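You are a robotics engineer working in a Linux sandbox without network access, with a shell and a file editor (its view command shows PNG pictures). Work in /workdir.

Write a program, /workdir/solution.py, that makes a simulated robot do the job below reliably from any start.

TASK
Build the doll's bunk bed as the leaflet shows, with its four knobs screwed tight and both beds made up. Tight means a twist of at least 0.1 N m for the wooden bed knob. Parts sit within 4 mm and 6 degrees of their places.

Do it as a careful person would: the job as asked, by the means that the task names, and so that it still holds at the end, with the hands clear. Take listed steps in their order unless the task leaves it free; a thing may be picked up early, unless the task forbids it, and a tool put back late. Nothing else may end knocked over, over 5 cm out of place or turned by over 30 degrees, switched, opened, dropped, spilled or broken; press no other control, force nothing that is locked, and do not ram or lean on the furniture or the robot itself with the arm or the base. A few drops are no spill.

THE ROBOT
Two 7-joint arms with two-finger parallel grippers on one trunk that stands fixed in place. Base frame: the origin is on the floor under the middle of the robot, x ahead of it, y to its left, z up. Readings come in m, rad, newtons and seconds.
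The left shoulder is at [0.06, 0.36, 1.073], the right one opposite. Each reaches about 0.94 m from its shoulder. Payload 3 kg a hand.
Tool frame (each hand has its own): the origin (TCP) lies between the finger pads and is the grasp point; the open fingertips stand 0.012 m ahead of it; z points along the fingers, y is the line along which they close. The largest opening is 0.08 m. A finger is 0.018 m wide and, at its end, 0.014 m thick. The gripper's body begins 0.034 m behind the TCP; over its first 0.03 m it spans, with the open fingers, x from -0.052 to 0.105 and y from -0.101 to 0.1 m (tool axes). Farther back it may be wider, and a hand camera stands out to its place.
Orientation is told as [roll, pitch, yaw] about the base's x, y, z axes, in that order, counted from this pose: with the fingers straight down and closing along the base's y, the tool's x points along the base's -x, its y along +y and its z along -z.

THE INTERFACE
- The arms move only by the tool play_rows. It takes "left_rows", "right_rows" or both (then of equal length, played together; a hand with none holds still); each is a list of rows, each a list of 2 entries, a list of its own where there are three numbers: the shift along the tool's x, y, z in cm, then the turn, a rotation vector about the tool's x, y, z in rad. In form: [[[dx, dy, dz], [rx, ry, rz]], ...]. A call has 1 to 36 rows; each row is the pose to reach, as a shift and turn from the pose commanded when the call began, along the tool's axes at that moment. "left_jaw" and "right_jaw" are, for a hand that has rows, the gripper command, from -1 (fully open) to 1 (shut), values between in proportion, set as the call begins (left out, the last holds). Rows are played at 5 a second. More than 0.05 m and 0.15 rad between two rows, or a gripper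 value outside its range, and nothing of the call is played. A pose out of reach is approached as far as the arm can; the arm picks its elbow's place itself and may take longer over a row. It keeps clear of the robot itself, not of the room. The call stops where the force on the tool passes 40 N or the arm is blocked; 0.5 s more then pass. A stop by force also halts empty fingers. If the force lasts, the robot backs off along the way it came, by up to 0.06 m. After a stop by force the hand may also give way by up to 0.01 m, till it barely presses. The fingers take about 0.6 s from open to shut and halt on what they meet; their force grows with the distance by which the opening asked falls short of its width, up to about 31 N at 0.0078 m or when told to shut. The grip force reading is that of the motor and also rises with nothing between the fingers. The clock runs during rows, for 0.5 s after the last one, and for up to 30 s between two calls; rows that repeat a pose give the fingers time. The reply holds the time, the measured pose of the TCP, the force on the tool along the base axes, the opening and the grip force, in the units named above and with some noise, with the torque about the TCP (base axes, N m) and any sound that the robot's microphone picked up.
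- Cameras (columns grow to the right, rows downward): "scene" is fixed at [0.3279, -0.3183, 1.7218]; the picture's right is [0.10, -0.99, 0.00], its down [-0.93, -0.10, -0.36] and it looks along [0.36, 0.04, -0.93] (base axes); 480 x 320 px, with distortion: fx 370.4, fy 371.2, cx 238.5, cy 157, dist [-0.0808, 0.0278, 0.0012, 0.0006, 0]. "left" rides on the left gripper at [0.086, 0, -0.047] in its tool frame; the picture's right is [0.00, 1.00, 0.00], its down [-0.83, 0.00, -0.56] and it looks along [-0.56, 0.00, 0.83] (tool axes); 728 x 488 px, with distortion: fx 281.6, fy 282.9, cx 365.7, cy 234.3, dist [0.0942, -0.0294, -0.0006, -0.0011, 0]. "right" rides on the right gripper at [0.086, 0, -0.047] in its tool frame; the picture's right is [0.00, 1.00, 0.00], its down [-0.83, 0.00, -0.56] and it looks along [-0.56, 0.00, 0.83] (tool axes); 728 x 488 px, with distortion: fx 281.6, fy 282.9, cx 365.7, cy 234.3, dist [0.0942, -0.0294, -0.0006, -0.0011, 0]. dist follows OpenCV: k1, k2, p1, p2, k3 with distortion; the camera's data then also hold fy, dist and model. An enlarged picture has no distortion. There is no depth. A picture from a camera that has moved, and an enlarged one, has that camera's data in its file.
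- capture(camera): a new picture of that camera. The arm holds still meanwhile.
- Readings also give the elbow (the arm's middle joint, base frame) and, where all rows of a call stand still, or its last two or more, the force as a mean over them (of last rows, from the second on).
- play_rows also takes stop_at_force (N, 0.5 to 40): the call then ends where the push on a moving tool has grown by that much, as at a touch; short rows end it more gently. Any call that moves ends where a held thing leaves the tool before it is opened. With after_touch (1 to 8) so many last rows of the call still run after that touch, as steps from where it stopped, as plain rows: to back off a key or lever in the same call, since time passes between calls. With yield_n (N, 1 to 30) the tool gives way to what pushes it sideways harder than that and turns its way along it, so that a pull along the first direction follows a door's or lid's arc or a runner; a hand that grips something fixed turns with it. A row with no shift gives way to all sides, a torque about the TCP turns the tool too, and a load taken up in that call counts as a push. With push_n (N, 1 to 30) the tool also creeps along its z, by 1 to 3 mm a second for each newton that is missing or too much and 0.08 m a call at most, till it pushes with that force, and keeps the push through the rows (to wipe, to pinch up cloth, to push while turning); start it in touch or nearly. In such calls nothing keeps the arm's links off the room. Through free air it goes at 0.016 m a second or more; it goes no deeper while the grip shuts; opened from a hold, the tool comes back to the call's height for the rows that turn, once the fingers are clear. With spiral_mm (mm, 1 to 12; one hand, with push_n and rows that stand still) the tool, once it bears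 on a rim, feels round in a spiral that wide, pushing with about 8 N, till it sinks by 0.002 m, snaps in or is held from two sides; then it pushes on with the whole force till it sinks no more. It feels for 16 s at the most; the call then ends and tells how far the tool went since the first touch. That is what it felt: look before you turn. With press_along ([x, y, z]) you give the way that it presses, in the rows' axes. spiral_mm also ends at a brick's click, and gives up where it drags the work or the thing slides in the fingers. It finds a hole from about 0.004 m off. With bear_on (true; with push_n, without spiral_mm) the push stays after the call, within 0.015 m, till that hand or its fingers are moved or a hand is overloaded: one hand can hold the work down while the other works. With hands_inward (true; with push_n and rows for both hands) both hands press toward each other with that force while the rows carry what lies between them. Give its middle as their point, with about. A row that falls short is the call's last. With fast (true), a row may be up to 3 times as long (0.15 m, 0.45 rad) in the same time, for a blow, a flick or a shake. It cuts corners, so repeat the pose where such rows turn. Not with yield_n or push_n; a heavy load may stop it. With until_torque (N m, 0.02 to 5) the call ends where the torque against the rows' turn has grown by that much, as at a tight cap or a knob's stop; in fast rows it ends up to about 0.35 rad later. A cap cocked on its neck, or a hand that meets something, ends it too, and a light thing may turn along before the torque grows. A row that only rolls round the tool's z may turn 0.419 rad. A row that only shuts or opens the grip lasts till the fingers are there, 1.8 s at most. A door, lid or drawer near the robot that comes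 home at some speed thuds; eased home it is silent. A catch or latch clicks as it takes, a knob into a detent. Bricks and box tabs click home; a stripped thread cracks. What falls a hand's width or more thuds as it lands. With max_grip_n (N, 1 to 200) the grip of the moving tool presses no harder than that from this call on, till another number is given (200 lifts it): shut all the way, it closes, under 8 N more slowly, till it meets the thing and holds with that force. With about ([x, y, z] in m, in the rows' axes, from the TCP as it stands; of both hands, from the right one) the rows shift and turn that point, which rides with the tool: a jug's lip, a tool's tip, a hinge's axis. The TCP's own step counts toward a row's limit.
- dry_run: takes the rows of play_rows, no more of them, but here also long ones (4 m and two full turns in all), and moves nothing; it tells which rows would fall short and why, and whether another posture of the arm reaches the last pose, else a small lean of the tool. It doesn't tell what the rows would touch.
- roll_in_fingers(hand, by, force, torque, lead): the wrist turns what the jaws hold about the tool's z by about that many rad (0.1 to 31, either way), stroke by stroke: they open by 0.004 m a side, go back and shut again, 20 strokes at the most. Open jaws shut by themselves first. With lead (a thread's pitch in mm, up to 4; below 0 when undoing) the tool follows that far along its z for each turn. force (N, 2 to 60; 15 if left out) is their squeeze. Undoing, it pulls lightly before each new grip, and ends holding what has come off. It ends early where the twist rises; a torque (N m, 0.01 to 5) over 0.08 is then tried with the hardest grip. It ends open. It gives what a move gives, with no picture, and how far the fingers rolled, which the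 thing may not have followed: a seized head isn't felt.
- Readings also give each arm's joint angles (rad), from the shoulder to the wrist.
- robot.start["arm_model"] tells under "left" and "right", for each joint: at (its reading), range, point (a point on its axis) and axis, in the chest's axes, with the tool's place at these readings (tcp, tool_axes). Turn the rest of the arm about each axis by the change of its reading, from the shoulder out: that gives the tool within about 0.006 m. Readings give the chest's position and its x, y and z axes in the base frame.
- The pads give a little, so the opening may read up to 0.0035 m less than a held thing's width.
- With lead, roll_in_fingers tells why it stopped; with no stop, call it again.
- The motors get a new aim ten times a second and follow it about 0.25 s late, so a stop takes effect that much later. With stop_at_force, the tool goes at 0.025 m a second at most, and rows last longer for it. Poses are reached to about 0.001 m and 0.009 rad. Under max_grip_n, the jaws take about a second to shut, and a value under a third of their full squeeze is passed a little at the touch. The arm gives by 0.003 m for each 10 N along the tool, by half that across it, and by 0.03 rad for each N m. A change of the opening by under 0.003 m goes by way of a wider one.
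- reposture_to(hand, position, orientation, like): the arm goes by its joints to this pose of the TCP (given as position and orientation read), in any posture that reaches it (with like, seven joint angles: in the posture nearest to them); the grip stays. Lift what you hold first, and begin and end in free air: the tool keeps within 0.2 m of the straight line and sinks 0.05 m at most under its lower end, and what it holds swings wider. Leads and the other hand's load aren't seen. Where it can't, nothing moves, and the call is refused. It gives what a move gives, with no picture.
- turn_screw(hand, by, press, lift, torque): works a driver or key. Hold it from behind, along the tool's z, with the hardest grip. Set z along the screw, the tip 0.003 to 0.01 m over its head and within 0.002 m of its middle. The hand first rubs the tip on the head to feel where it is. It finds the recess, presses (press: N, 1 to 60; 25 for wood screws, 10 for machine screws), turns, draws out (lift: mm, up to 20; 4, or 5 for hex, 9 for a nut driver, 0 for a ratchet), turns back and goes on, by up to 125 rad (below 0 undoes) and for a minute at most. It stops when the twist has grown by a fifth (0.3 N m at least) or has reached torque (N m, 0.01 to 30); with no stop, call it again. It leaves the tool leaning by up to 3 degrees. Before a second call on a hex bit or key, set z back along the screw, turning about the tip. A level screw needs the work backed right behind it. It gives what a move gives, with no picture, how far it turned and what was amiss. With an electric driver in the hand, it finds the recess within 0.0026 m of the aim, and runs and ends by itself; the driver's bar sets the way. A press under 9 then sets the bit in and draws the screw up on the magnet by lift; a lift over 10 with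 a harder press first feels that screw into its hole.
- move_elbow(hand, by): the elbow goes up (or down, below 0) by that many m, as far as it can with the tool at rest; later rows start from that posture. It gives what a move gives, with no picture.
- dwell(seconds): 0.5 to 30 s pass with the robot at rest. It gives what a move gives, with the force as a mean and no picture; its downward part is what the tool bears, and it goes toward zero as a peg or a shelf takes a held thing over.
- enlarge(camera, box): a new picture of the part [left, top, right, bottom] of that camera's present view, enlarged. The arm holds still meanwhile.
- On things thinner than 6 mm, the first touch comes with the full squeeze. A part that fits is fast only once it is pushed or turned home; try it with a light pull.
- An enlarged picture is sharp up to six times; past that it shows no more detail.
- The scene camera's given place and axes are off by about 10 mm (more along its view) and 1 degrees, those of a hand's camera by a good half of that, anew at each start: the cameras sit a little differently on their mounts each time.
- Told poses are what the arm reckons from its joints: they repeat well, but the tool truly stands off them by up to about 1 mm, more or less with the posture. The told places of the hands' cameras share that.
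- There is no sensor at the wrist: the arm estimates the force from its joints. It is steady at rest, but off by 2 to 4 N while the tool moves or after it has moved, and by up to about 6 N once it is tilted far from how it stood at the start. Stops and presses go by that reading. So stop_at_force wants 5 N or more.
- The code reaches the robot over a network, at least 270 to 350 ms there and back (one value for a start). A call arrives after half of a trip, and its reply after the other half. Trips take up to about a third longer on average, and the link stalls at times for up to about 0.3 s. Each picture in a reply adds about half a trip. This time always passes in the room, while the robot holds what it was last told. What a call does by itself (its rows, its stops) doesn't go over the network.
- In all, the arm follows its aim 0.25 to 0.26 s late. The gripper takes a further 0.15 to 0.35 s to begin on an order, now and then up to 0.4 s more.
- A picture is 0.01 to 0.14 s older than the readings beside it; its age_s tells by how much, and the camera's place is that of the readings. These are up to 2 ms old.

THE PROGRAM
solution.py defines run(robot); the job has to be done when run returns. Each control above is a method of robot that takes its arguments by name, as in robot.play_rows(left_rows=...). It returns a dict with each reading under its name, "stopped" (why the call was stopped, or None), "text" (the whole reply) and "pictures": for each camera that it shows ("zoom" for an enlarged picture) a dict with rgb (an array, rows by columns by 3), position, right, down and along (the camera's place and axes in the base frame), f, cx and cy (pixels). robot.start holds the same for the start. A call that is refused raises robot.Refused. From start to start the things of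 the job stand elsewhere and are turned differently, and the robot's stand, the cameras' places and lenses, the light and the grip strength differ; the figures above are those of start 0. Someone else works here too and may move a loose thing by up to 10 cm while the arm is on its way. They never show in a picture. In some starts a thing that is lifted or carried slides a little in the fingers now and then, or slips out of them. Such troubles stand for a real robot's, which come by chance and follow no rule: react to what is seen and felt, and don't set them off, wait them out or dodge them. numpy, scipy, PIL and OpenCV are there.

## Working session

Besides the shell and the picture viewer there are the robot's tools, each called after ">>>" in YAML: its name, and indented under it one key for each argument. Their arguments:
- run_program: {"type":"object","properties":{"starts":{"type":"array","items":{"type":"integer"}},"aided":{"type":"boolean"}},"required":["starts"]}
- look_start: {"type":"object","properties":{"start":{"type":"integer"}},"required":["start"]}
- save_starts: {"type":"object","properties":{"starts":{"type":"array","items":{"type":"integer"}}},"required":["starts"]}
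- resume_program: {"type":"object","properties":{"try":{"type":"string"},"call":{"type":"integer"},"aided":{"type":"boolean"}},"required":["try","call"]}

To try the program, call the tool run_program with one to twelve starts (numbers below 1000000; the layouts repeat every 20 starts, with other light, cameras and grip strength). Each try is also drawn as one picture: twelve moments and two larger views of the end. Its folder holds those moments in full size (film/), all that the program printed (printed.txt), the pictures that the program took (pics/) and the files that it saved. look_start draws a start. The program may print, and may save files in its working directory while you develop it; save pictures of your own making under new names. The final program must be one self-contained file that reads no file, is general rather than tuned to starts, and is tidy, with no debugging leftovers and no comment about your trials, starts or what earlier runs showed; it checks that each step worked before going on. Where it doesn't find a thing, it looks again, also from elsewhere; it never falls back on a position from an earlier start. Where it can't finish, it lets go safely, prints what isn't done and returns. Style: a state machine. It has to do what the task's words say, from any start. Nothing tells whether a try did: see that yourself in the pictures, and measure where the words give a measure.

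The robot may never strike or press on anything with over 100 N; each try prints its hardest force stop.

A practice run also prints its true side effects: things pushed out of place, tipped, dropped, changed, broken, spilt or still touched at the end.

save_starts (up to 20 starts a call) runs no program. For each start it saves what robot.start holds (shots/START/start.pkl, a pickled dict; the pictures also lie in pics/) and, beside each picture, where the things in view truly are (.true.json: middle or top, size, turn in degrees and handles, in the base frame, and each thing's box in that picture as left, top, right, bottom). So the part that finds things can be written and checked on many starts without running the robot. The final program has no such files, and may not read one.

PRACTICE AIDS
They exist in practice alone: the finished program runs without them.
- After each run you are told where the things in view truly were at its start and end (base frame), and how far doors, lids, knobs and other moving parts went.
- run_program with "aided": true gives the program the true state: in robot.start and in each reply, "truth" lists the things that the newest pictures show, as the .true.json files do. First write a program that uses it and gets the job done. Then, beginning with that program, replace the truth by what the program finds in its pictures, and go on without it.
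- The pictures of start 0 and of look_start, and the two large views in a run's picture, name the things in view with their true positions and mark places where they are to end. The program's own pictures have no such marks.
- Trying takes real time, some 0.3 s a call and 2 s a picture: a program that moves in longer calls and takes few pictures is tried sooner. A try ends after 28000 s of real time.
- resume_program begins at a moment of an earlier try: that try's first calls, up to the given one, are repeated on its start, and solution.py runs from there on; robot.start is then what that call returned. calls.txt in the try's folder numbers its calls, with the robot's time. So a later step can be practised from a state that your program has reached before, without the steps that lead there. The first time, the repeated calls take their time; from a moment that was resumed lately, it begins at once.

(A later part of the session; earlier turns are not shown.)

>>> run_program:
  starts: [6,7,8,9,10,11,12,13,14,15,18,19]
  aided: true

```text
start 6: the program ran to its end; ended at 626 s after 250 calls; force stops 0; side effects: none; picture: runs/022_start6/film.png
truly, at the start (base frame, m): upper bunk frame middle [0.898, -0.339, 0.737], turned -45.0 degrees; bed post middle [0.488, 0.099, 0.788], turned -45.0 degrees; bed post middle [0.53, 0.057, 0.788], turned -45.0 degrees; bed post middle [0.573, 0.014, 0.788], turned -45.0 degrees; bed post middle [0.615, -0.028, 0.788], turned -45.0 degrees; doll mattress middle [0.795, -0.392, 0.74], turned -45.0 degrees; blue doll pillow middle [0.885, -0.482, 0.737], turned -45.0 degrees; doll mattress middle [0.728, -0.46, 0.74], turned -45.0 degrees; purple doll pillow middle [0.818, -0.549, 0.737], turned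 -45.0 degrees; guard rail middle [0.467, -0.156, 0.749], turned -45.0 degrees; bunk ladder middle [0.368, -0.064, 0.798], turned -45.0 degrees; wooden bed knob middle [0.438, 0.049, 0.739], turned -45.0 degrees; wooden bed knob middle [0.481, 0.007, 0.739], turned -45.0 degrees; wooden bed knob middle [0.523, -0.035, 0.739], turned -45.0 degrees; wooden bed knob middle [0.566, -0.078, 0.739], turned -45.0 degrees; doll bunk leaflet middle [0.83, -0.005, 0.853], turned -44.0 degrees
truly, at the end (base frame, m): upper bunk frame middle [0.898, -0.339, 0.737], turned -45.0 degrees; bed post middle [0.704, -0.291, 0.811], turned -44.0 degrees; bed post middle [0.579, -0.121, 0.753], turned 77.0 degrees; bed post middle [0.632, -0.111, 0.811], turned -43.0 degrees; bed post middle [0.757, -0.237, 0.811], turned -45.0 degrees; doll mattress middle [0.668, -0.201, 0.761], turned -45.0 degrees; blue doll pillow middle [0.628, -0.16, 0.78], turned -46.0 degrees; doll mattress middle [0.728, -0.46, 0.74], turned -45.0 degrees; purple doll pillow middle [0.818, -0.549, 0.737], turned -45.0 degrees; guard rail middle [0.467, -0.156, 0.749], turned -45.0 degrees; bunk ladder middle [0.368, -0.064, 0.798], turned -45.0 degrees; wooden bed knob middle [0.438, 0.049, 0.739], turned -45.0 degrees; wooden bed knob middle [0.481, 0.007, 0.739], turned -45.0 degrees; wooden bed knob middle [0.523, -0.035, 0.739], turned -45.0 degrees; wooden bed knob middle [0.566, -0.078, 0.739], turned -45.0 degrees; lower bunk frame middle [0.668, -0.201, 0.749], turned -45.0 degrees
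approach: the mattress is not where it was
carry: the mattress slipped out of the fingers
carry: the blue pillow slipped out of the fingers
carry: the post slipped out of the fingers
carry: the post slipped out of the fingers
carry: the post slipped out of the fingers
survey: no post is to be seen
survey: no post is to be seen
t 625.2 calls 250 cpu 172

start 7: the program crashed; ended at 57 s after 24 calls; force stops 0; side effects: none; picture: runs/022_start7/film.png
truly, at the start (base frame, m): upper bunk frame middle [0.898, -0.34, 0.737], turned -45.0 degrees; bed post middle [0.488, 0.099, 0.788], turned -45.0 degrees; bed post middle [0.53, 0.056, 0.788], turned -45.0 degrees; bed post middle [0.573, 0.014, 0.788], turned -45.0 degrees; bed post middle [0.615, -0.028, 0.788], turned -45.0 degrees; doll mattress middle [0.795, -0.393, 0.74], turned -45.0 degrees; blue doll pillow middle [0.885, -0.482, 0.737], turned -45.0 degrees; doll mattress middle [0.728, -0.46, 0.74], turned -45.0 degrees; purple doll pillow middle [0.818, -0.55, 0.737], turned -45.0 degrees; guard rail middle [0.467, -0.156, 0.749], turned -45.0 degrees; bunk ladder middle [0.368, -0.064, 0.798], turned -45.0 degrees; wooden bed knob middle [0.438, 0.049, 0.739], turned -45.0 degrees; wooden bed knob middle [0.481, 0.007, 0.739], turned -45.0 degrees; wooden bed knob middle [0.523, -0.035, 0.739], turned -45.0 degrees; wooden bed knob middle [0.566, -0.078, 0.739], turned -45.0 degrees; green project board middle [0.647, -0.223, 0.738], turned -45.0 degrees
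truly, at the end (base frame, m): upper bunk frame middle [0.898, -0.34, 0.737], turned -45.0 degrees; bed post middle [0.488, 0.099, 0.788], turned -45.0 degrees; bed post middle [0.53, 0.056, 0.788], turned -45.0 degrees; bed post middle [0.573, 0.014, 0.788], turned -45.0 degrees; bed post middle [0.615, -0.028, 0.788], turned -45.0 degrees; doll mattress middle [0.795, -0.393, 0.74], turned -45.0 degrees; blue doll pillow middle [0.885, -0.482, 0.737], turned -45.0 degrees; doll mattress middle [0.728, -0.46, 0.74], turned -45.0 degrees; purple doll pillow middle [0.818, -0.55, 0.737], turned -45.0 degrees; guard rail middle [0.467, -0.156, 0.749], turned -45.0 degrees; bunk ladder middle [0.368, -0.064, 0.798], turned -45.0 degrees; wooden bed knob middle [0.438, 0.049, 0.739], turned -45.0 degrees; wooden bed knob middle [0.481, 0.007, 0.739], turned -45.0 degrees; wooden bed knob middle [0.523, -0.035, 0.739], turned -45.0 degrees; wooden bed knob middle [0.566, -0.078, 0.739], turned -45.0 degrees; lower bunk frame middle [0.668, -0.202, 0.749], turned -45.0 degrees
calibrate_camera: the right hand did not arrive: it fell short
calibrate_camera: the right hand did not arrive: it fell short
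calibrate_camera: the right hand did not arrive: it fell short
calibrate_camera: the right hand did not arrive: it fell short
calibrate_camera: the right hand did not arrive: it fell short
calibrate_camera: the right hand did not arrive: it fell short
Traceback (most recent call last):
  File "solution.py", line 1790, in run
    try: job.run()
         ~~~~~~~^^
  File "solution.py", line 1082, in run
    state = state()
  File "solution.py", line 1785, in g
    try: return f()
                ~^^
  File "solution.py", line 1854, in survey
    try: return _sv(self)
                ~~~^^^^^^
  File "solution.py", line 1359, in survey
    self.take_stock(views)
    ~~~~~~~~~~~~~~~^^^^^^^
  File "solution.py", line 1270, in take_stock
    self.check_bed(views)
    ~~~~~~~~~~~~~~^^^^^^^
  File "solution.py", line 1205, in check_bed
    if self.follow_bed(views, self.built[0], self.built[0].pose[:3, 3]) < 0.75:
                              ~~~~~~~~~~^^^
IndexError: list index out of range

start 8: the program ran to its end; ended at 563 s after 217 calls; force stops 0; side effects: none; picture: runs/022_start8/film.png
truly, at the start (base frame, m): upper bunk frame middle [0.898, -0.34, 0.737], turned -45.0 degrees; bed post middle [0.488, 0.099, 0.788], turned -45.0 degrees; bed post middle [0.53, 0.056, 0.788], turned -45.0 degrees; bed post middle [0.573, 0.014, 0.788], turned -45.0 degrees; bed post middle [0.615, -0.028, 0.788], turned -45.0 degrees; doll mattress middle [0.795, -0.393, 0.74], turned -45.0 degrees; blue doll pillow middle [0.885, -0.482, 0.737], turned -45.0 degrees; doll mattress middle [0.728, -0.46, 0.74], turned -45.0 degrees; purple doll pillow middle [0.818, -0.55, 0.737], turned -45.0 degrees; guard rail middle [0.467, -0.156, 0.749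], turned -45.0 degrees; bunk ladder middle [0.368, -0.064, 0.798], turned -45.0 degrees; wooden bed knob middle [0.438, 0.049, 0.739], turned -45.0 degrees; wooden bed knob middle [0.481, 0.007, 0.739], turned -45.0 degrees; wooden bed knob middle [0.523, -0.035, 0.739], turned -45.0 degrees; wooden bed knob middle [0.566, -0.078, 0.739], turned -45.0 degrees; lower bunk frame middle [0.668, -0.202, 0.749], turned -45.0 degrees
truly, at the end (base frame, m): upper bunk frame middle [0.898, -0.34, 0.737], turned -45.0 degrees; bed post middle [0.488, 0.099, 0.788], turned -45.0 degrees; bed post middle [0.705, -0.172, 0.78], turned -43.0 degrees; bed post middle [0.573, 0.014, 0.788], turned -45.0 degrees; bed post middle [0.615, -0.028, 0.788], turned -46.0 degrees; doll mattress middle [0.692, -0.209, 0.768], turned -44.0 degrees; blue doll pillow middle [0.664, -0.243, 0.769], turned -134.0 degrees; doll mattress middle [0.728, -0.46, 0.74], turned -45.0 degrees; purple doll pillow middle [0.818, -0.55, 0.737], turned -45.0 degrees; guard rail middle [0.467, -0.156, 0.749], turned -45.0 degrees; bunk ladder middle [0.368, -0.064, 0.798], turned -45.0 degrees; wooden bed knob middle [0.438, 0.049, 0.739], turned -45.0 degrees; wooden bed knob middle [0.481, 0.007, 0.739], turned -45.0 degrees; wooden bed knob middle [0.523, -0.035, 0.739], turned -45.0 degrees; wooden bed knob middle [0.566, -0.078, 0.739], turned -45.0 degrees; lower bunk frame middle [0.684, -0.219, 0.749], turned -44.0 degrees
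approach: the mattress is not where it was
carry: the mattress slipped out of the fingers
survey: the bed is not to be seen
survey: the bed is not to be seen
carry: the blue pillow slipped out of the fingers
align: the bed is not where it was
align: the bed is not where it was
align: the bed is not where it was
align: the bed is not where it was
recover: the bed is not to be seen
Not done: blue pillow, post, post, post, post, upper frame, knob, knob, knob, knob, mattress, purple pillow, ladder, guard rail
clear_way: there is no way to take the post
survey: the bed is not to be seen
carry: the post slipped out of the fingers
survey: the bed is not to be seen
survey: the bed is not to be seen
approach: the post is not where it was
survey: the bed is not to be seen
survey: the bed is not to be seen
carry: the post slipped out of the fingers
t 562.5 calls 217 cpu 308

start 9: the program ran to its end; ended at 527 s after 207 calls; force stops 0; side effects: none; picture: runs/022_start9/film.png
truly, at the start (base frame, m): upper bunk frame middle [0.898, -0.339, 0.737], turned -45.0 degrees; bed post middle [0.488, 0.099, 0.788], turned -45.0 degrees; bed post middle [0.53, 0.057, 0.788], turned -45.0 degrees; bed post middle [0.573, 0.014, 0.788], turned -45.0 degrees; bed post middle [0.615, -0.028, 0.788], turned -45.0 degrees; doll mattress middle [0.795, -0.392, 0.74], turned -45.0 degrees; blue doll pillow middle [0.885, -0.482, 0.737], turned -45.0 degrees; doll mattress middle [0.728, -0.46, 0.74], turned -45.0 degrees; purple doll pillow middle [0.818, -0.549, 0.737], turned -45.0 degrees; guard rail middle [0.467, -0.156, 0.749], turned -45.0 degrees; bunk ladder middle [0.368, -0.064, 0.798], turned -45.0 degrees; wooden bed knob middle [0.438, 0.049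, 0.739], turned -45.0 degrees; wooden bed knob middle [0.481, 0.007, 0.739], turned -45.0 degrees; wooden bed knob middle [0.523, -0.035, 0.739], turned -45.0 degrees; wooden bed knob middle [0.566, -0.078, 0.739], turned -45.0 degrees; doll bunk leaflet middle [0.873, -0.027, 0.853], turned -44.0 degrees
truly, at the end (base frame, m): upper bunk frame middle [0.898, -0.339, 0.737], turned -45.0 degrees; bed post middle [0.532, 0.143, 0.737], turned -45.0 degrees; bed post middle [0.704, -0.29, 0.811], turned -45.0 degrees; bed post middle [0.632, -0.111, 0.811], turned -45.0 degrees; bed post middle [0.758, -0.237, 0.811], turned -46.0 degrees; doll mattress middle [0.667, -0.201, 0.761], turned -45.0 degrees; blue doll pillow middle [0.885, -0.482, 0.737], turned -45.0 degrees; doll mattress middle [0.728, -0.46, 0.74], turned -45.0 degrees; purple doll pillow middle [0.818, -0.549, 0.737], turned -45.0 degrees; guard rail middle [0.467, -0.156, 0.749], turned -45.0 degrees; bunk ladder middle [0.368, -0.064, 0.798], turned -45.0 degrees; wooden bed knob middle [0.438, 0.049, 0.739], turned -45.0 degrees; wooden bed knob middle [0.481, 0.007, 0.739], turned -45.0 degrees; wooden bed knob middle [0.523, -0.035, 0.739], turned -45.0 degrees; wooden bed knob middle [0.566, -0.078, 0.739], turned -45.0 degrees
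carry: the post slipped out of the fingers
carry: the post slipped out of the fingers
carry: the post slipped out of the fingers
carry: the post slipped out of the fingers
survey: no post is to be seen
survey: no post is to be seen
carry: the mattress slipped out of the fingers
The bunk bed is built.
t 526.6 calls 207 cpu 126

start 10: the program ran to its end; ended at 435 s after 136 calls; force stops 0; side effects: none; picture: runs/022_start10/film.png
truly, at the start (base frame, m): upper bunk frame middle [0.898, -0.339, 0.737], turned -45.0 degrees; bed post middle [0.488, 0.099, 0.788], turned -45.0 degrees; bed post middle [0.53, 0.057, 0.788], turned -45.0 degrees; bed post middle [0.573, 0.014, 0.788], turned -45.0 degrees; bed post middle [0.615, -0.028, 0.788], turned -45.0 degrees; doll mattress middle [0.795, -0.392, 0.74], turned -45.0 degrees; blue doll pillow middle [0.885, -0.482, 0.737], turned -45.0 degrees; doll mattress middle [0.728, -0.46, 0.74], turned -45.0 degrees; purple doll pillow middle [0.818, -0.549, 0.737], turned -45.0 degrees; guard rail middle [0.467, -0.156, 0.749], turned -45.0 degrees; bunk ladder middle [0.368, -0.064, 0.798], turned -45.0 degrees; wooden bed knob middle [0.438, 0.049, 0.739], turned -45.0 degrees; wooden bed knob middle [0.481, 0.007, 0.739], turned -45.0 degrees; wooden bed knob middle [0.523, -0.035, 0.739], turned -45.0 degrees; wooden bed knob middle [0.566, -0.078, 0.739], turned -45.0 degrees; lower bunk frame middle [0.668, -0.202, 0.749], turned -45.0 degrees
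truly, at the end (base frame, m): upper bunk frame middle [0.714, -0.264, 0.8], turned -30.0 degrees; bed post middle [0.579, -0.165, 0.811], turned -45.0 degrees; bed post middle [0.704, -0.294, 0.811], turned -45.0 degrees; bed post middle [0.633, -0.111, 0.811], turned -45.0 degrees; bed post middle [0.758, -0.238, 0.811], turned -45.0 degrees; doll mattress middle [0.796, -0.392, 0.74], turned -45.0 degrees; blue doll pillow middle [0.885, -0.482, 0.737], turned -45.0 degrees; doll mattress middle [0.728, -0.46, 0.74], turned -45.0 degrees; purple doll pillow middle [0.818, -0.549, 0.737], turned -45.0 degrees; guard rail middle [0.467, -0.156, 0.749], turned -45.0 degrees; bunk ladder middle [0.368, -0.064, 0.798], turned -45.0 degrees; wooden bed knob middle [0.438, 0.049, 0.739], turned -45.0 degrees; wooden bed knob middle [0.481, 0.007, 0.739], turned -45.0 degrees; wooden bed knob middle [0.523, -0.035, 0.739], turned -45.0 degrees; wooden bed knob middle [0.566, -0.078, 0.739], turned -45.0 degrees; lower bunk frame middle [0.669, -0.201, 0.749], turned -45.0 degrees
carry: the post slipped out of the fingers
carry: the upper frame slipped out of the fingers
survey: no upper frame is to be seen
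survey: no upper frame is to be seen
t 434.3 calls 136 cpu 203

start 11: the program ran to its end; ended at 270 s after 122 calls; force stops 0; side effects: none; picture: runs/022_start11/film.png
truly, at the start (base frame, m): upper bunk frame middle [0.898, -0.34, 0.737], turned -45.0 degrees; bed post middle [0.488, 0.099, 0.788], turned -45.0 degrees; bed post middle [0.53, 0.056, 0.788], turned -45.0 degrees; bed post middle [0.573, 0.014, 0.788], turned -45.0 degrees; bed post middle [0.615, -0.028, 0.788], turned -45.0 degrees; doll mattress middle [0.795, -0.393, 0.74], turned -45.0 degrees; blue doll pillow middle [0.885, -0.482, 0.737], turned -45.0 degrees; doll mattress middle [0.728, -0.46, 0.74], turned -45.0 degrees; purple doll pillow middle [0.818, -0.55, 0.737], turned -45.0 degrees; guard rail middle [0.467, -0.156, 0.749], turned -45.0 degrees; bunk ladder middle [0.368, -0.064, 0.798], turned -45.0 degrees; wooden bed knob middle [0.438, 0.049, 0.739], turned -45.0 degrees; wooden bed knob middle [0.481, 0.007, 0.739], turned -45.0 degrees; wooden bed knob middle [0.523, -0.035, 0.739], turned -45.0 degrees; wooden bed knob middle [0.566, -0.078, 0.739], turned -45.0 degrees; lower bunk frame middle [0.668, -0.202, 0.749], turned -45.0 degrees
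truly, at the end (base frame, m): upper bunk frame middle [0.675, -0.21, 0.866], turned -46.0 degrees; bed post middle [0.578, -0.166, 0.811], turned -45.0 degrees; bed post middle [0.705, -0.291, 0.811], turned -44.0 degrees; bed post middle [0.632, -0.112, 0.811], turned -45.0 degrees; bed post middle [0.759, -0.236, 0.811], turned -45.0 degrees; doll mattress middle [0.795, -0.393, 0.74], turned -45.0 degrees; blue doll pillow middle [0.885, -0.482, 0.737], turned -45.0 degrees; doll mattress middle [0.728, -0.46, 0.74], turned -45.0 degrees; purple doll pillow middle [0.818, -0.55, 0.737], turned -45.0 degrees; guard rail middle [0.467, -0.156, 0.749], turned -45.0 degrees; bunk ladder middle [0.368, -0.064, 0.798], turned -45.0 degrees; wooden bed knob middle [0.438, 0.049, 0.739], turned -45.0 degrees; wooden bed knob middle [0.481, 0.007, 0.739], turned -45.0 degrees; wooden bed knob middle [0.523, -0.035, 0.739], turned -45.0 degrees; wooden bed knob middle [0.566, -0.078, 0.739], turned -45.0 degrees; lower bunk frame middle [0.668, -0.202, 0.749], turned -45.0 degrees
carry: the post slipped out of the fingers
carry: the upper frame slipped out of the fingers
survey: the bed is not to be seen
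survey: the bed is not to be seen
t 269.5 calls 122 cpu 51

start 12: the simulator could not run this start; take another

start 13: the program ran to its end; ended at 568 s after 219 calls; force stops 0; side effects: none; picture: runs/022_start13/film.png
truly, at the start (base frame, m): upper bunk frame middle [0.898, -0.339, 0.737], turned -45.0 degrees; bed post middle [0.488, 0.099, 0.788], turned -45.0 degrees; bed post middle [0.53, 0.057, 0.788], turned -45.0 degrees; bed post middle [0.573, 0.014, 0.788], turned -45.0 degrees; bed post middle [0.615, -0.028, 0.788], turned -45.0 degrees; doll mattress middle [0.795, -0.392, 0.74], turned -45.0 degrees; blue doll pillow middle [0.885, -0.482, 0.737], turned -45.0 degrees; doll mattress middle [0.728, -0.46, 0.74], turned -45.0 degrees; purple doll pillow middle [0.818, -0.549, 0.737], turned -45.0 degrees; guard rail middle [0.467, -0.156, 0.749], turned -45.0 degrees; bunk ladder middle [0.368, -0.064, 0.798], turned -45.0 degrees; wooden bed knob middle [0.438, 0.049, 0.739], turned -45.0 degrees; wooden bed knob middle [0.481, 0.007, 0.739], turned -45.0 degrees; wooden bed knob middle [0.523, -0.035, 0.739], turned -45.0 degrees; wooden bed knob middle [0.566, -0.078, 0.739], turned -45.0 degrees; lower bunk frame middle [0.668, -0.202, 0.749], turned -45.0 degrees
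truly, at the end (base frame, m): upper bunk frame middle [0.668, -0.202, 0.852], turned -45.0 degrees; bed post middle [0.579, -0.166, 0.811], turned -45.0 degrees; bed post middle [0.705, -0.292, 0.811], turned -42.0 degrees; bed post middle [0.632, -0.112, 0.811], turned -45.0 degrees; bed post middle [0.759, -0.238, 0.811], turned -42.0 degrees; doll mattress middle [0.667, -0.202, 0.86], turned -45.0 degrees; blue doll pillow middle [0.885, -0.482, 0.737], turned -45.0 degrees; doll mattress middle [0.728, -0.46, 0.74], turned -45.0 degrees; purple doll pillow middle [0.818, -0.549, 0.737], turned -45.0 degrees; guard rail middle [0.467, -0.156, 0.749], turned -45.0 degrees; bunk ladder middle [0.78, -0.287, 0.766], turned -45.0 degrees; wooden bed knob middle [0.438, 0.05, 0.739], turned -45.0 degrees; wooden bed knob middle [0.481, 0.007, 0.739], turned -45.0 degrees; wooden bed knob middle [0.523, -0.035, 0.739], turned -45.0 degrees; wooden bed knob middle [0.566, -0.078, 0.739], turned -45.0 degrees
carry: the mattress slipped out of the fingers
carry: the ladder slipped out of the fingers
seat: the ladder does not go in
seat: the ladder does not go in
seat: the ladder does not go in
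seat: the ladder does not go in
Not done: ladder, guard rail, mattress, blue pillow, knob, knob, knob, knob, purple pillow
t 567.7 calls 219 cpu 92

start 14: the program ran to its end; ended at 501 s after 190 calls; force stops 0; side effects: db ladder is still touched; picture: runs/022_start14/film.png
truly, at the start (base frame, m): upper bunk frame middle [0.898, -0.34, 0.737], turned -45.0 degrees; bed post middle [0.488, 0.099, 0.788], turned -45.0 degrees; bed post middle [0.53, 0.056, 0.788], turned -45.0 degrees; bed post middle [0.573, 0.014, 0.788], turned -45.0 degrees; bed post middle [0.615, -0.028, 0.788], turned -45.0 degrees; doll mattress middle [0.795, -0.393, 0.74], turned -45.0 degrees; blue doll pillow middle [0.885, -0.482, 0.737], turned -45.0 degrees; doll mattress middle [0.728, -0.46, 0.74], turned -45.0 degrees; purple doll pillow middle [0.818, -0.55, 0.737], turned -45.0 degrees; guard rail middle [0.467, -0.156, 0.749], turned -45.0 degrees; bunk ladder middle [0.368, -0.064, 0.798], turned -45.0 degrees; wooden bed knob middle [0.438, 0.049, 0.739], turned -45.0 degrees; wooden bed knob middle [0.481, 0.007, 0.739], turned -45.0 degrees; wooden bed knob middle [0.523, -0.035, 0.739], turned -45.0 degrees; wooden bed knob middle [0.566, -0.078, 0.739], turned -45.0 degrees; doll bunk leaflet middle [0.857, -0.037, 0.853], turned -44.0 degrees
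truly, at the end (base frame, m): upper bunk frame middle [0.669, -0.202, 0.852], turned -45.0 degrees; bed post middle [0.579, -0.165, 0.811], turned -45.0 degrees; bed post middle [0.704, -0.292, 0.811], turned -43.0 degrees; bed post middle [0.633, -0.111, 0.811], turned -45.0 degrees; bed post middle [0.759, -0.238, 0.811], turned -43.0 degrees; doll mattress middle [0.796, -0.393, 0.74], turned -45.0 degrees; blue doll pillow middle [0.885, -0.482, 0.737], turned -45.0 degrees; doll mattress middle [0.728, -0.46, 0.74], turned -45.0 degrees; purple doll pillow middle [0.818, -0.55, 0.737], turned -45.0 degrees; guard rail middle [0.467, -0.156, 0.749], turned -45.0 degrees; bunk ladder middle [0.938, -0.378, 0.921], turned -45.0 degrees; wooden bed knob middle [0.439, 0.049, 0.739], turned -45.0 degrees; wooden bed knob middle [0.481, 0.007, 0.739], turned -45.0 degrees; wooden bed knob middle [0.523, -0.035, 0.739], turned -45.0 degrees; wooden bed knob middle [0.566, -0.078, 0.739], turned -45.0 degrees; lower bunk frame middle [0.669, -0.202, 0.749], turned -45.0 degrees
carry: the ladder slipped out of the fingers
grasp: the fingers missed the ladder
seat: the ladder does not go in
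seat: the ladder does not go in
seat: the ladder does not go in
Not done: ladder, guard rail, mattress, mattress, blue pillow, knob, knob, knob, knob, purple pillow
give_up: the right hand did not arrive: it fell short
t 501.2 calls 190 cpu 106

start 15: the program ran to its end; ended at 573 s after 237 calls; force stops 0; side effects: db upper pillow is still touched; picture: runs/022_start15/film.png
truly, at the start (base frame, m): upper bunk frame middle [0.898, -0.34, 0.737], turned -45.0 degrees; bed post middle [0.488, 0.099, 0.788], turned -45.0 degrees; bed post middle [0.53, 0.056, 0.788], turned -45.0 degrees; bed post middle [0.573, 0.014, 0.788], turned -45.0 degrees; bed post middle [0.615, -0.028, 0.788], turned -45.0 degrees; doll mattress middle [0.795, -0.393, 0.74], turned -45.0 degrees; blue doll pillow middle [0.885, -0.482, 0.737], turned -45.0 degrees; doll mattress middle [0.728, -0.46, 0.74], turned -45.0 degrees; purple doll pillow middle [0.818, -0.55, 0.737], turned -45.0 degrees; guard rail middle [0.467, -0.156, 0.749], turned -45.0 degrees; bunk ladder middle [0.368, -0.064, 0.798], turned -45.0 degrees; wooden bed knob middle [0.438, 0.049, 0.739], turned -45.0 degrees; wooden bed knob middle [0.481, 0.007, 0.739], turned -45.0 degrees; wooden bed knob middle [0.523, -0.035, 0.739], turned -45.0 degrees; wooden bed knob middle [0.566, -0.078, 0.739], turned -45.0 degrees; doll bunk leaflet middle [0.824, -0.005, 0.853], turned -47.0 degrees
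truly, at the end (base frame, m): upper bunk frame middle [0.67, -0.202, 0.852], turned -46.0 degrees; bed post middle [0.581, -0.166, 0.811], turned -46.0 degrees; bed post middle [0.706, -0.292, 0.811], turned -45.0 degrees; bed post middle [0.635, -0.113, 0.811], turned -45.0 degrees; bed post middle [0.76, -0.239, 0.811], turned -45.0 degrees; doll mattress middle [0.669, -0.202, 0.86], turned -46.0 degrees; blue doll pillow middle [0.885, -0.482, 0.737], turned -45.0 degrees; doll mattress middle [0.728, -0.46, 0.74], turned -45.0 degrees; purple doll pillow middle [0.775, -0.364, 1.027], turned -135.0 degrees; guard rail middle [0.648, -0.187, 0.874], turned -45.0 degrees; bunk ladder middle [0.678, -0.269, 0.798], turned -46.0 degrees; wooden bed knob middle [0.438, 0.049, 0.739], turned -45.0 degrees; wooden bed knob middle [0.481, 0.007, 0.739], turned -45.0 degrees; wooden bed knob middle [0.523, -0.035, 0.739], turned -45.0 degrees; wooden bed knob middle [0.566, -0.078, 0.739], turned -45.0 degrees; lower bunk frame middle [0.67, -0.203, 0.749], turned -45.0 degrees
carry: the ladder slipped out of the fingers
carry: the guard rail slipped out of the fingers
survey: no guard rail is to be seen
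survey: no guard rail is to be seen
carry: the purple pillow slipped out of the fingers
seat: the purple pillow does not go in
seat: the purple pillow does not go in
t 572.0 calls 237 cpu 114

start 18: the program ran to its end; ended at 505 s after 212 calls; force stops 0; side effects: none; picture: runs/022_start18/film.png
truly, at the start (base frame, m): upper bunk frame middle [0.898, -0.339, 0.737], turned -45.0 degrees; bed post middle [0.488, 0.099, 0.788], turned -45.0 degrees; bed post middle [0.53, 0.057, 0.788], turned -45.0 degrees; bed post middle [0.573, 0.014, 0.788], turned -45.0 degrees; bed post middle [0.615, -0.028, 0.788], turned -45.0 degrees; doll mattress middle [0.795, -0.392, 0.74], turned -45.0 degrees; blue doll pillow middle [0.885, -0.482, 0.737], turned -45.0 degrees; doll mattress middle [0.728, -0.46, 0.74], turned -45.0 degrees; purple doll pillow middle [0.818, -0.549, 0.737], turned -45.0 degrees; guard rail middle [0.467, -0.156, 0.749], turned -45.0 degrees; bunk ladder middle [0.368, -0.064, 0.798], turned -45.0 degrees; wooden bed knob middle [0.438, 0.049, 0.739], turned -45.0 degrees; wooden bed knob middle [0.481, 0.007, 0.739], turned -45.0 degrees; wooden bed knob middle [0.523, -0.035, 0.739], turned -45.0 degrees; wooden bed knob middle [0.566, -0.078, 0.739], turned -45.0 degrees; doll bunk leaflet middle [0.865, -0.033, 0.853], turned -42.0 degrees
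truly, at the end (base frame, m): upper bunk frame middle [0.667, -0.203, 0.852], turned -45.0 degrees; bed post middle [0.578, -0.165, 0.811], turned -45.0 degrees; bed post middle [0.703, -0.292, 0.811], turned -45.0 degrees; bed post middle [0.632, -0.112, 0.811], turned -45.0 degrees; bed post middle [0.757, -0.238, 0.811], turned -45.0 degrees; doll mattress middle [0.666, -0.201, 0.865], turned -45.0 degrees; blue doll pillow middle [0.885, -0.482, 0.737], turned -45.0 degrees; doll mattress middle [0.728, -0.46, 0.74], turned -45.0 degrees; purple doll pillow middle [0.818, -0.549, 0.737], turned -45.0 degrees; guard rail middle [0.626, -0.21, 0.869], turned -45.0 degrees; bunk ladder middle [0.677, -0.268, 0.798], turned -45.0 degrees; wooden bed knob middle [0.438, 0.05, 0.739], turned -45.0 degrees; wooden bed knob middle [0.481, 0.007, 0.739], turned -45.0 degrees; wooden bed knob middle [0.523, -0.035, 0.739], turned -45.0 degrees; wooden bed knob middle [0.566, -0.078, 0.739], turned -45.0 degrees
carry: the guard rail slipped out of the fingers
approach: the guard rail is not where it was
carry: the mattress slipped out of the fingers
The bunk bed is built.
t 505.3 calls 212 cpu 80

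start 19: the program ran to its end; ended at 565 s after 238 calls; force stops 0; side effects: none; picture: runs/022_start19/film.png
truly, at the start (base frame, m): upper bunk frame middle [0.898, -0.339, 0.737], turned -45.0 degrees; bed post middle [0.488, 0.099, 0.788], turned -45.0 degrees; bed post middle [0.53, 0.057, 0.788], turned -45.0 degrees; bed post middle [0.573, 0.014, 0.788], turned -45.0 degrees; bed post middle [0.615, -0.028, 0.788], turned -45.0 degrees; doll mattress middle [0.795, -0.392, 0.74], turned -45.0 degrees; blue doll pillow middle [0.885, -0.482, 0.737], turned -45.0 degrees; doll mattress middle [0.728, -0.46, 0.74], turned -45.0 degrees; purple doll pillow middle [0.818, -0.549, 0.737], turned -45.0 degrees; guard rail middle [0.467, -0.156, 0.749], turned -45.0 degrees; bunk ladder middle [0.368, -0.064, 0.798], turned -45.0 degrees; wooden bed knob middle [0.438, 0.049, 0.739], turned -45.0 degrees; wooden bed knob middle [0.481, 0.007, 0.739], turned -45.0 degrees; wooden bed knob middle [0.523, -0.035, 0.739], turned -45.0 degrees; wooden bed knob middle [0.566, -0.078, 0.739], turned -45.0 degrees; doll bunk leaflet middle [0.817, 0.008, 0.853], turned -48.0 degrees
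truly, at the end (base frame, m): upper bunk frame middle [0.669, -0.203, 0.852], turned -45.0 degrees; bed post middle [0.579, -0.167, 0.811], turned -45.0 degrees; bed post middle [0.705, -0.293, 0.811], turned -45.0 degrees; bed post middle [0.632, -0.114, 0.811], turned -45.0 degrees; bed post middle [0.758, -0.239, 0.811], turned -45.0 degrees; doll mattress middle [0.796, -0.392, 0.74], turned -45.0 degrees; blue doll pillow middle [0.885, -0.482, 0.737], turned -45.0 degrees; doll mattress middle [0.728, -0.46, 0.74], turned -45.0 degrees; purple doll pillow middle [0.669, -0.248, 0.873], turned -43.0 degrees; guard rail middle [0.57, -0.19, 0.747], turned -45.0 degrees; bunk ladder middle [0.679, -0.268, 0.798], turned -45.0 degrees; wooden bed knob middle [0.438, 0.05, 0.739], turned -45.0 degrees; wooden bed knob middle [0.481, 0.007, 0.739], turned -45.0 degrees; wooden bed knob middle [0.523, -0.035, 0.739], turned -45.0 degrees; wooden bed knob middle [0.566, -0.078, 0.739], turned -45.0 degrees; lower bunk frame middle [0.668, -0.203, 0.749], turned -45.0 degrees
carry: the guard rail slipped out of the fingers
clear_way: there is no way to take the guard rail
clear_way: there is no way to take the guard rail
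carry: the ladder slipped out of the fingers
carry: the purple pillow slipped out of the fingers
grasp: the fingers missed the purple pillow
grasp: the fingers missed the purple pillow
grasp: the fingers missed the purple pillow
t 563.9 calls 238 cpu 104
```

```bash
cd /workdir && ls && wc -l src/*.py && ls runs | tail -20 && cat build.sh lg.sh
```

```text
build.sh
dev
lg.sh
log.txt
mont.py
pics
runs
shots
solution.py
src
src_019
src_020
start0
tab.py
truth.pkl
  315 src/a_models.py
  392 src/b_vision.py
  334 src/c_arms.py
  631 src/d_job.py
  120 src/z_dev.py
 1792 total
020_start45
020_start46
020_start47
020_start48
020_start49
020_start50
020_start51
021_start47
022_start10
022_start11
022_start12
022_start13
022_start14
022_start15
022_start18
022_start19
022_start6
022_start7
022_start8
022_start9
#!/bin/bash
# ./build.sh final | ./build.sh dev 'extra python'
cd /workdir
cat src/[a-y]_*.py > solution.py
if [ "$1" = dev ]; then cat src/z_dev.py >> solution.py; echo "$2" >> solution.py; fi
python -c "import solution"
#!/bin/bash
# lg.sh run from to  : compact log between call numbers
awk -v a=$2 -v b=$3 '/after call/{n=$5} /^   #/{n=substr($1,2)+0} n>=a && n<=b' runs/$1/log.txt | sed -e "s/ q7 [-0-9.]*//; s/'//g; s/  */ /g; s/ cpu.*//; s/after call //; s/right_//; s/fit follow_//" | cut -c1-${4:-200}
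```

```bash
cd /workdir && cat src/a_*.py
```

```text
"""Builds the doll's bunk bed with a two-armed robot.

Lengths are in mm and poses are 4 x 4 matrices in the robot's base frame, unless said otherwise.
The bed's own x runs from the head end to the foot end, its y from the front to the back.
"""
import itertools
from dataclasses import dataclass

import cv2
import numpy as np
from scipy.optimize import least_squares
from scipy.spatial import ConvexHull
from scipy.spatial.transform import Rotation


# ---------------------------------------------------------------- poses

def shift(x=0.0, y=0.0, z=0.0):
    pose = np.eye(4)
    pose[:3, 3] = x, y, z
    return pose


def turn(x=0.0, y=0.0, z=0.0):
    """The pose that turns by a rotation vector given in degrees."""
    pose = np.eye(4)
    pose[:3, :3] = Rotation.from_rotvec([x, y, z], degrees=True).as_matrix()
    return pose


def nudge(step):
    """The pose for a shift and a rotation vector in degrees, six numbers in all."""
    return shift(*step[:3]) @ turn(*step[3:])


def inverse(pose):
    return np.linalg.inv(pose)


def place(pose, points):
    return np.asarray(points, float) @ pose[:3, :3].T + pose[:3, 3]


def unit(vectors):
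    return vectors / np.maximum(np.linalg.norm(vectors, axis=-1, keepdims=True), 1e-9)


def rotation_vector(pose):
    return Rotation.from_matrix(pose[:3, :3]).as_rotvec(degrees=True)


def difference(a, b):
    """The distance and the angle between two poses."""
    step = inverse(a) @ b
    return np.linalg.norm(step[:3, 3]), np.linalg.norm(rotation_vector(step))


def heading(vector):
    return np.degrees(np.arctan2(vector[1], vector[0]))


def raised(pose, height):
    return shift(z=height) @ pose


def lean(pose):
    """How far a pose's z axis is from the vertical, in degrees."""
    return np.degrees(np.arccos(min(abs(pose[2, 2]), 1.0)))


# ---------------------------------------------------------------- shapes of the parts

GREEN, WHITE, WOOD, HOLE, METAL, CLOTH, BLUE, PURPLE, ROBOT, UNKNOWN = range(10)


class Shape:
    """A convex piece of one colour."""

    def __init__(self, colour, corners):
        hull = ConvexHull(corners)
        self.colour = colour
        self.corners = hull.points[hull.vertices]
        self.planes = np.unique(hull.equations.round(4), axis=0)
        self.triangles = hull.points[hull.simplices]

    def surface(self, spacing):
        points = []
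        for a, b, c in self.triangles:
            a, b, c = min(((a, b, c), (b, c, a), (c, a, b)), key=lambda t: np.linalg.norm(t[1] - t[2]))
            s, t = (np.linspace(0, 1, int(np.linalg.norm(e) / spacing) + 2) for e in (b - a, c - b))
            points.append((a + s[:, None, None] * (b - a + t[None, :, None] * (c - b))).reshape(-1, 3))
        return np.vstack(points)


def box(colour, x, y, z):
    return Shape(colour, list(itertools.product(x, y, z)))


def block(colour, x, y, length, width, z):
    return box(colour, (x - length / 2, x + length / 2), (y - width / 2, y + width / 2), z)


def hole(x, y, width, z):
    return block(HOLE, x, y, width, width, (z - 0.5, z + 0.05))


def turned(colour, profile, x=0.0, y=0.0):
    angles = np.linspace(0, 2 * np.pi, 16, endpoint=False)
    return Shape(colour, [(x + r * np.cos(a), y + r * np.sin(a), z) for r, z in profile for a in angles])


def cushion(colour, size, radius):
    core = np.array(size) / 2 - radius
    bulges = unit(np.array([d for d in itertools.product((0, 1), repeat=3) if any(d)], float))
    signs = np.array(list(itertools.product((-1, 1), repeat=3)))
    return Shape(colour, (signs[:, None] * (core + radius * bulges)).reshape(-1, 3) + (0, 0, size[2] / 2))


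class Model:
    """A rigid set of shapes; its origin is in the middle of its foot."""

    def __init__(self, shapes, twins=()):
        self.shapes = shapes
        self.twins = [np.eye(4), *twins]
        self.colours = np.array([s.colour for s in shapes])
        self.planes = np.vstack([s.planes for s in shapes])
        self.first_plane = np.cumsum([0] + [len(s.planes) for s in shapes[:-1]])
        self.corners = np.vstack([s.corners for s in shapes])
        self.middle = (self.corners.min(0) + self.corners.max(0)) / 2
        self.radius = np.linalg.norm(self.corners - self.middle, axis=1).max()
        self._points = None

    @property
    def points(self):
        """Points spread over the surface, for clearance checks."""
        if self._points is None:
            points = np.vstack([s.surface(3.0) for s in self.shapes])
            self._points = points[np.unique(np.round(points / 2.5), axis=0, return_index=True)[1]]
        return self._points

    def resting(self, orientation):
        """The pose with this orientation in which it touches the level z = 0, its middle over the origin."""
        x, y, _ = place(orientation, self.middle)
        return shift(-x, -y, -place(orientation, self.corners)[:, 2].min()) @ orientation

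    def cast(self, origins, rays, margin=0.0):
        """For each ray the distance to the first shape that it meets (inf for none) and that shape's number."""
        slope = rays @ self.planes[:, :3].T
        slope[np.abs(slope) < 1e-9] = 1e-9
        reach = -(origins @ self.planes[:, :3].T + self.planes[:, 3] - margin) / slope
        enter = np.maximum.reduceat(np.where(slope < 0, reach, -np.inf), self.first_plane, axis=1)
        leave = np.minimum.reduceat(np.where(slope > 0, reach, np.inf), self.first_plane, axis=1)
        distance = np.where((enter < leave) & (leave > 0), enter, np.inf)
        return distance.min(1), distance.argmin(1)


CORNERS = [(89, 38), (-89, 38), (89, -38), (-89, -38)]
HALF_TURN = [turn(z=180)]
QUARTER_TURNS = [turn(z=a) for a in (90, 180, 270)]


def frame_shapes(height, rail_z, socket):
    rails = (rail_z, rail_z + 16)
    shapes = [block(WHITE, x, y, 16, 16, (0, height)) for x, y in CORNERS]
    shapes += [hole(x, y, socket, height) for x, y in CORNERS]
    shapes += [block(WHITE, 0, y, 162, 10, rails) for y in (-35, 35)]
    shapes += [block(WHITE, x, 0, 10, 60, rails) for x in (-86, 86)]
    shapes += [block(HOLE, 20.7 * i, 0, 4.2, 60, (rail_z + 4.7, rail_z + 5.05)) for i in range(-3, 4)]
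    return shapes + [block(WOOD, 0, 0, 162, 60, (rail_z, rail_z + 5))]


def ladder_shapes():
    shapes = [block(WHITE, 0, -5, 24, 5, (top - 5, top)) for top in range(27, 128, 25)]
    for x in (-15, 15):
        shapes += [block(WHITE, x, -5, 6, 6, (0, 131)), block(WHITE, x, 0, 6, 16, (131, 137)),
                   turned(WOOD, [(2, 123), (2, 131)], x, 5)]
    return shapes


def guard_rail_shapes():
    shapes = [block(WHITE, 0, 0, 86, 7, (26, 37))]
    for x in (-35, 35):
        shapes += [block(WHITE, x, 0, 8, 7, (10, 26)), turned(WOOD, [(2, 0), (2, 10)], x)]
    return shapes


class Thing:
    """A model at a pose."""

    def __init__(self, model, pose, kind=None):
        self.model, self.pose, self.kind = model, pose, kind
        self.holder = None

    @property
    def corners(self):
        return place(self.pose, self.model.corners)


def merged(things, origin):
    """One model of several things, as they stand relative to a pose."""
    return Model([Shape(shape.colour, place(inverse(origin) @ thing.pose, shape.corners))
                  for thing in things for shape in thing.model.shapes])


@dataclass(eq=False)
class Kind:
    """A kind of part, and how it is handled."""
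    name: str
    model: Model
    grips: list                     # (point, closing axis, width), the best first
    slack: tuple = (20, 12)         # by how much the fingers stand wider than that: to take it, to let it go
    squeeze: float = 200            # N
    fall: float = 0                 # how far short of its place it may be let go, where the fingers have no room
    holder: Model = None            # the fixed block that it stands in at first ...
    in_holder: float = 0            # ... and how high
    lookalike: np.ndarray = None    # a half turn that only details tell apart
    tilts: tuple = ((0, 0),)        # the turns about x and y with which it can lie on a level

    @property
    def rests(self):
        return [self.model.resting(turn(*tilt)) for tilt in self.tilts]

    def headings(self, rest):
        """The range of headings over which it looks different when it rests like this."""
        return 0, 360 / len(self.model.twins) if abs(rest[2, 2]) > 0.99 else 360


X, Y, Z = np.eye(3)
BOX_TILTS = (0, 0), (0, 90), (90, 0)


def pillow(name, colour):
    grips = [((0, 0, z), axis, width) for z in (15, 8) for axis, width in ((Y, 44), (X, 28))]
    return Kind(name, Model([cushion(colour, (28, 44, 16), 5)], HALF_TURN), grips, squeeze=6, fall=1,
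                tilts=BOX_TILTS)


BOARD = Kind("board", Model([block(GREEN, 0, 0, 760, 320, (-9, 0))]), [])
BOARD_HALF = BOARD.model.corners.max(0)[:2]
LOWER_FRAME = Kind("lower frame", Model(frame_shapes(40, 16, 8.6), HALF_TURN), [])
UPPER_FRAME = Kind("upper frame", Model(frame_shapes(16, 0, 8) + [hole(x, -35, 5, 16) for x in (-59, 11, 38, 68)]),
                   [((x, y, 19), Y, 10) for y in (-35, 35) for x in (0, -12, 12, -24, 24, -40, 40)],
                   slack=(16, 14), lookalike=turn(z=180))
MATTRESS = Kind("mattress", Model([cushion(CLOTH, (158, 56, 22), 3.5)], HALF_TURN),
                [((x, 0, z), Y, 56) for x in (0, -20, 20, -45, 45, -65, 65) for z in (18, 11, 4)]
                + [((x, 0, 11), Z, 22) for x in (-65, 65)],
                slack=(22, 12), squeeze=10, fall=5, tilts=BOX_TILTS)
BLUE_PILLOW, PURPLE_PILLOW = pillow("blue pillow", BLUE), pillow("purple pillow", PURPLE)
POST = Kind("post", Model([block(WOOD, 0, 0, 8, 8, (0, 15)), block(WHITE, 0, 0, 14, 14, (15, 90)),
                           turned(METAL, [(3, 90), (3, 112), (1.5, 114)])], QUARTER_TURNS),
            [((0, 0, z), axis, 14) for z in (85, 70, 55, 38, 22) for axis in (X, Y)],
            holder=Model([block(WOOD, 0, 0, 24, 24, (0, 17))]), in_holder=2, tilts=((0, 90),))
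KNOB = Kind("knob", Model([turned(WOOD, [(11.1, 0), (11.2, 13), (10.4, 16), (8, 18.8), (4, 20.4)])],
                          [turn(z=a) for a in range(20, 360, 20)]),
            [((0, 0, 15.5), turn(z=a)[:3, 0], 22) for a in range(0, 180, 30)] + [((0, 0, 8), Y, 22)],
            slack=(18, 10), tilts=((0, 0), (0, 90), (0, 180)))
LADDER = Kind("ladder", Model(ladder_shapes()),
              [((x, y, z), X, 6) for y, z in ((-10.5, 141.5), (-6, 133), (-4, 134), (4, 134)) for x in (-15, 15)]
              + [((0, -5, 75), X, 36)],
              slack=(9, 8), holder=Model([block(WOOD, 0, -5, 48, 17, (0, 27))]), lookalike=shift(y=-10) @ turn(z=180),
              tilts=((90, 0), (-85.6, 0)))
GUARD_RAIL = Kind("guard rail", Model(guard_rail_shapes(), HALF_TURN),
                  [((0, 0, 37), Y, 7), *[((x, y, 19), X, 8) for x in (-35, 35) for y in (-2, 2)], ((0, 0, 31.5), Z, 11)],
                  slack=(16, 9), fall=3, holder=Model([block(WOOD, 0, 0, 90, 16, (0, 12))]), in_holder=2, tilts=((90, 0),))


@dataclass(eq=False)
class Step:
    """One step of the leaflet: a part goes to a place on a frame, and slides into it by depth."""
    kind: Kind
    base: Kind
    place: np.ndarray
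    depth: float = 0
    pegged: bool = False
    stand_off: float = 0    # how far behind its place it is first held, so that the camera sees past it


LEAFLET = [
    Step(MATTRESS, LOWER_FRAME, shift(0, 0, 21), 11, stand_off=-45),
    Step(BLUE_PILLOW, LOWER_FRAME, shift(-58, 0, 43)),
    *[Step(POST, LOWER_FRAME, shift(x, y, 25), 15, True) for x, y in CORNERS],
    Step(UPPER_FRAME, LOWER_FRAME, shift(0, 0, 115), 24, True, stand_off=45),
    *[Step(KNOB, UPPER_FRAME, shift(x, y, 23), 1) for x, y in sorted(CORNERS)],
    Step(MATTRESS, UPPER_FRAME, shift(0, 0, 5), 11, stand_off=-45),
    Step(PURPLE_PILLOW, UPPER_FRAME, shift(-58, 0, 27)),
    Step(LADDER, UPPER_FRAME, shift(53, -40, -115), 8, True, stand_off=-35),
    Step(GUARD_RAIL, UPPER_FRAME, shift(-24, -35, 6), 10, True, stand_off=-35),
]


# ---------------------------------------------------------------- shape of a hand, in its tool frame

def finger_shapes(opening):
    shapes = []
    for side in (-1, 1):
        tip, knuckle, root = ([(x, side * (opening / 2 + y), z) for x in (-half, half) for y in span]
                              for half, span, z in ((9, (0, 14), 12), (10, (0, 18), -10), (11, (3, 30), -36)))
        shapes += [Shape(ROBOT, tip + knuckle), Shape(ROBOT, knuckle + root)]
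    return shapes


PALM = Shape(ROBOT, [(x, y, z) for half, z in ((22, -32), (36, -48), (36, -110))
                     for x in (-half, half) for y in (-104, 104)])
HAND_BODY = Model([PALM, box(ROBOT, (-56, 80), (-22, 22), (-100, -54)), box(ROBOT, (74, 114), (-24, 24), (-80, -36)),
                   turned(ROBOT, [(92, -108), (92, -140), (55, -250)])])
FINGER_POINTS = np.vstack([shape.surface(2.5) for shape in finger_shapes(0)[2:]])
BODY_POINTS = np.vstack([shape.surface(9.0) for shape in HAND_BODY.shapes])
# the forearm's end, with its x towards the elbow and its z along the tool
WRIST_POINTS = Shape(ROBOT, [(88 + x + 60 * np.cos(a), y, 60 * np.sin(a) - 207) for x in (-20, 20) for y in (-60, 135)
                             for a in np.radians(range(0, 360, 30))]).surface(12.0)


def hand_points(opening):
    finger = FINGER_POINTS + (0, opening / 2, 0)
    return np.vstack([finger, finger * (1, -1, 1), BODY_POINTS])
```

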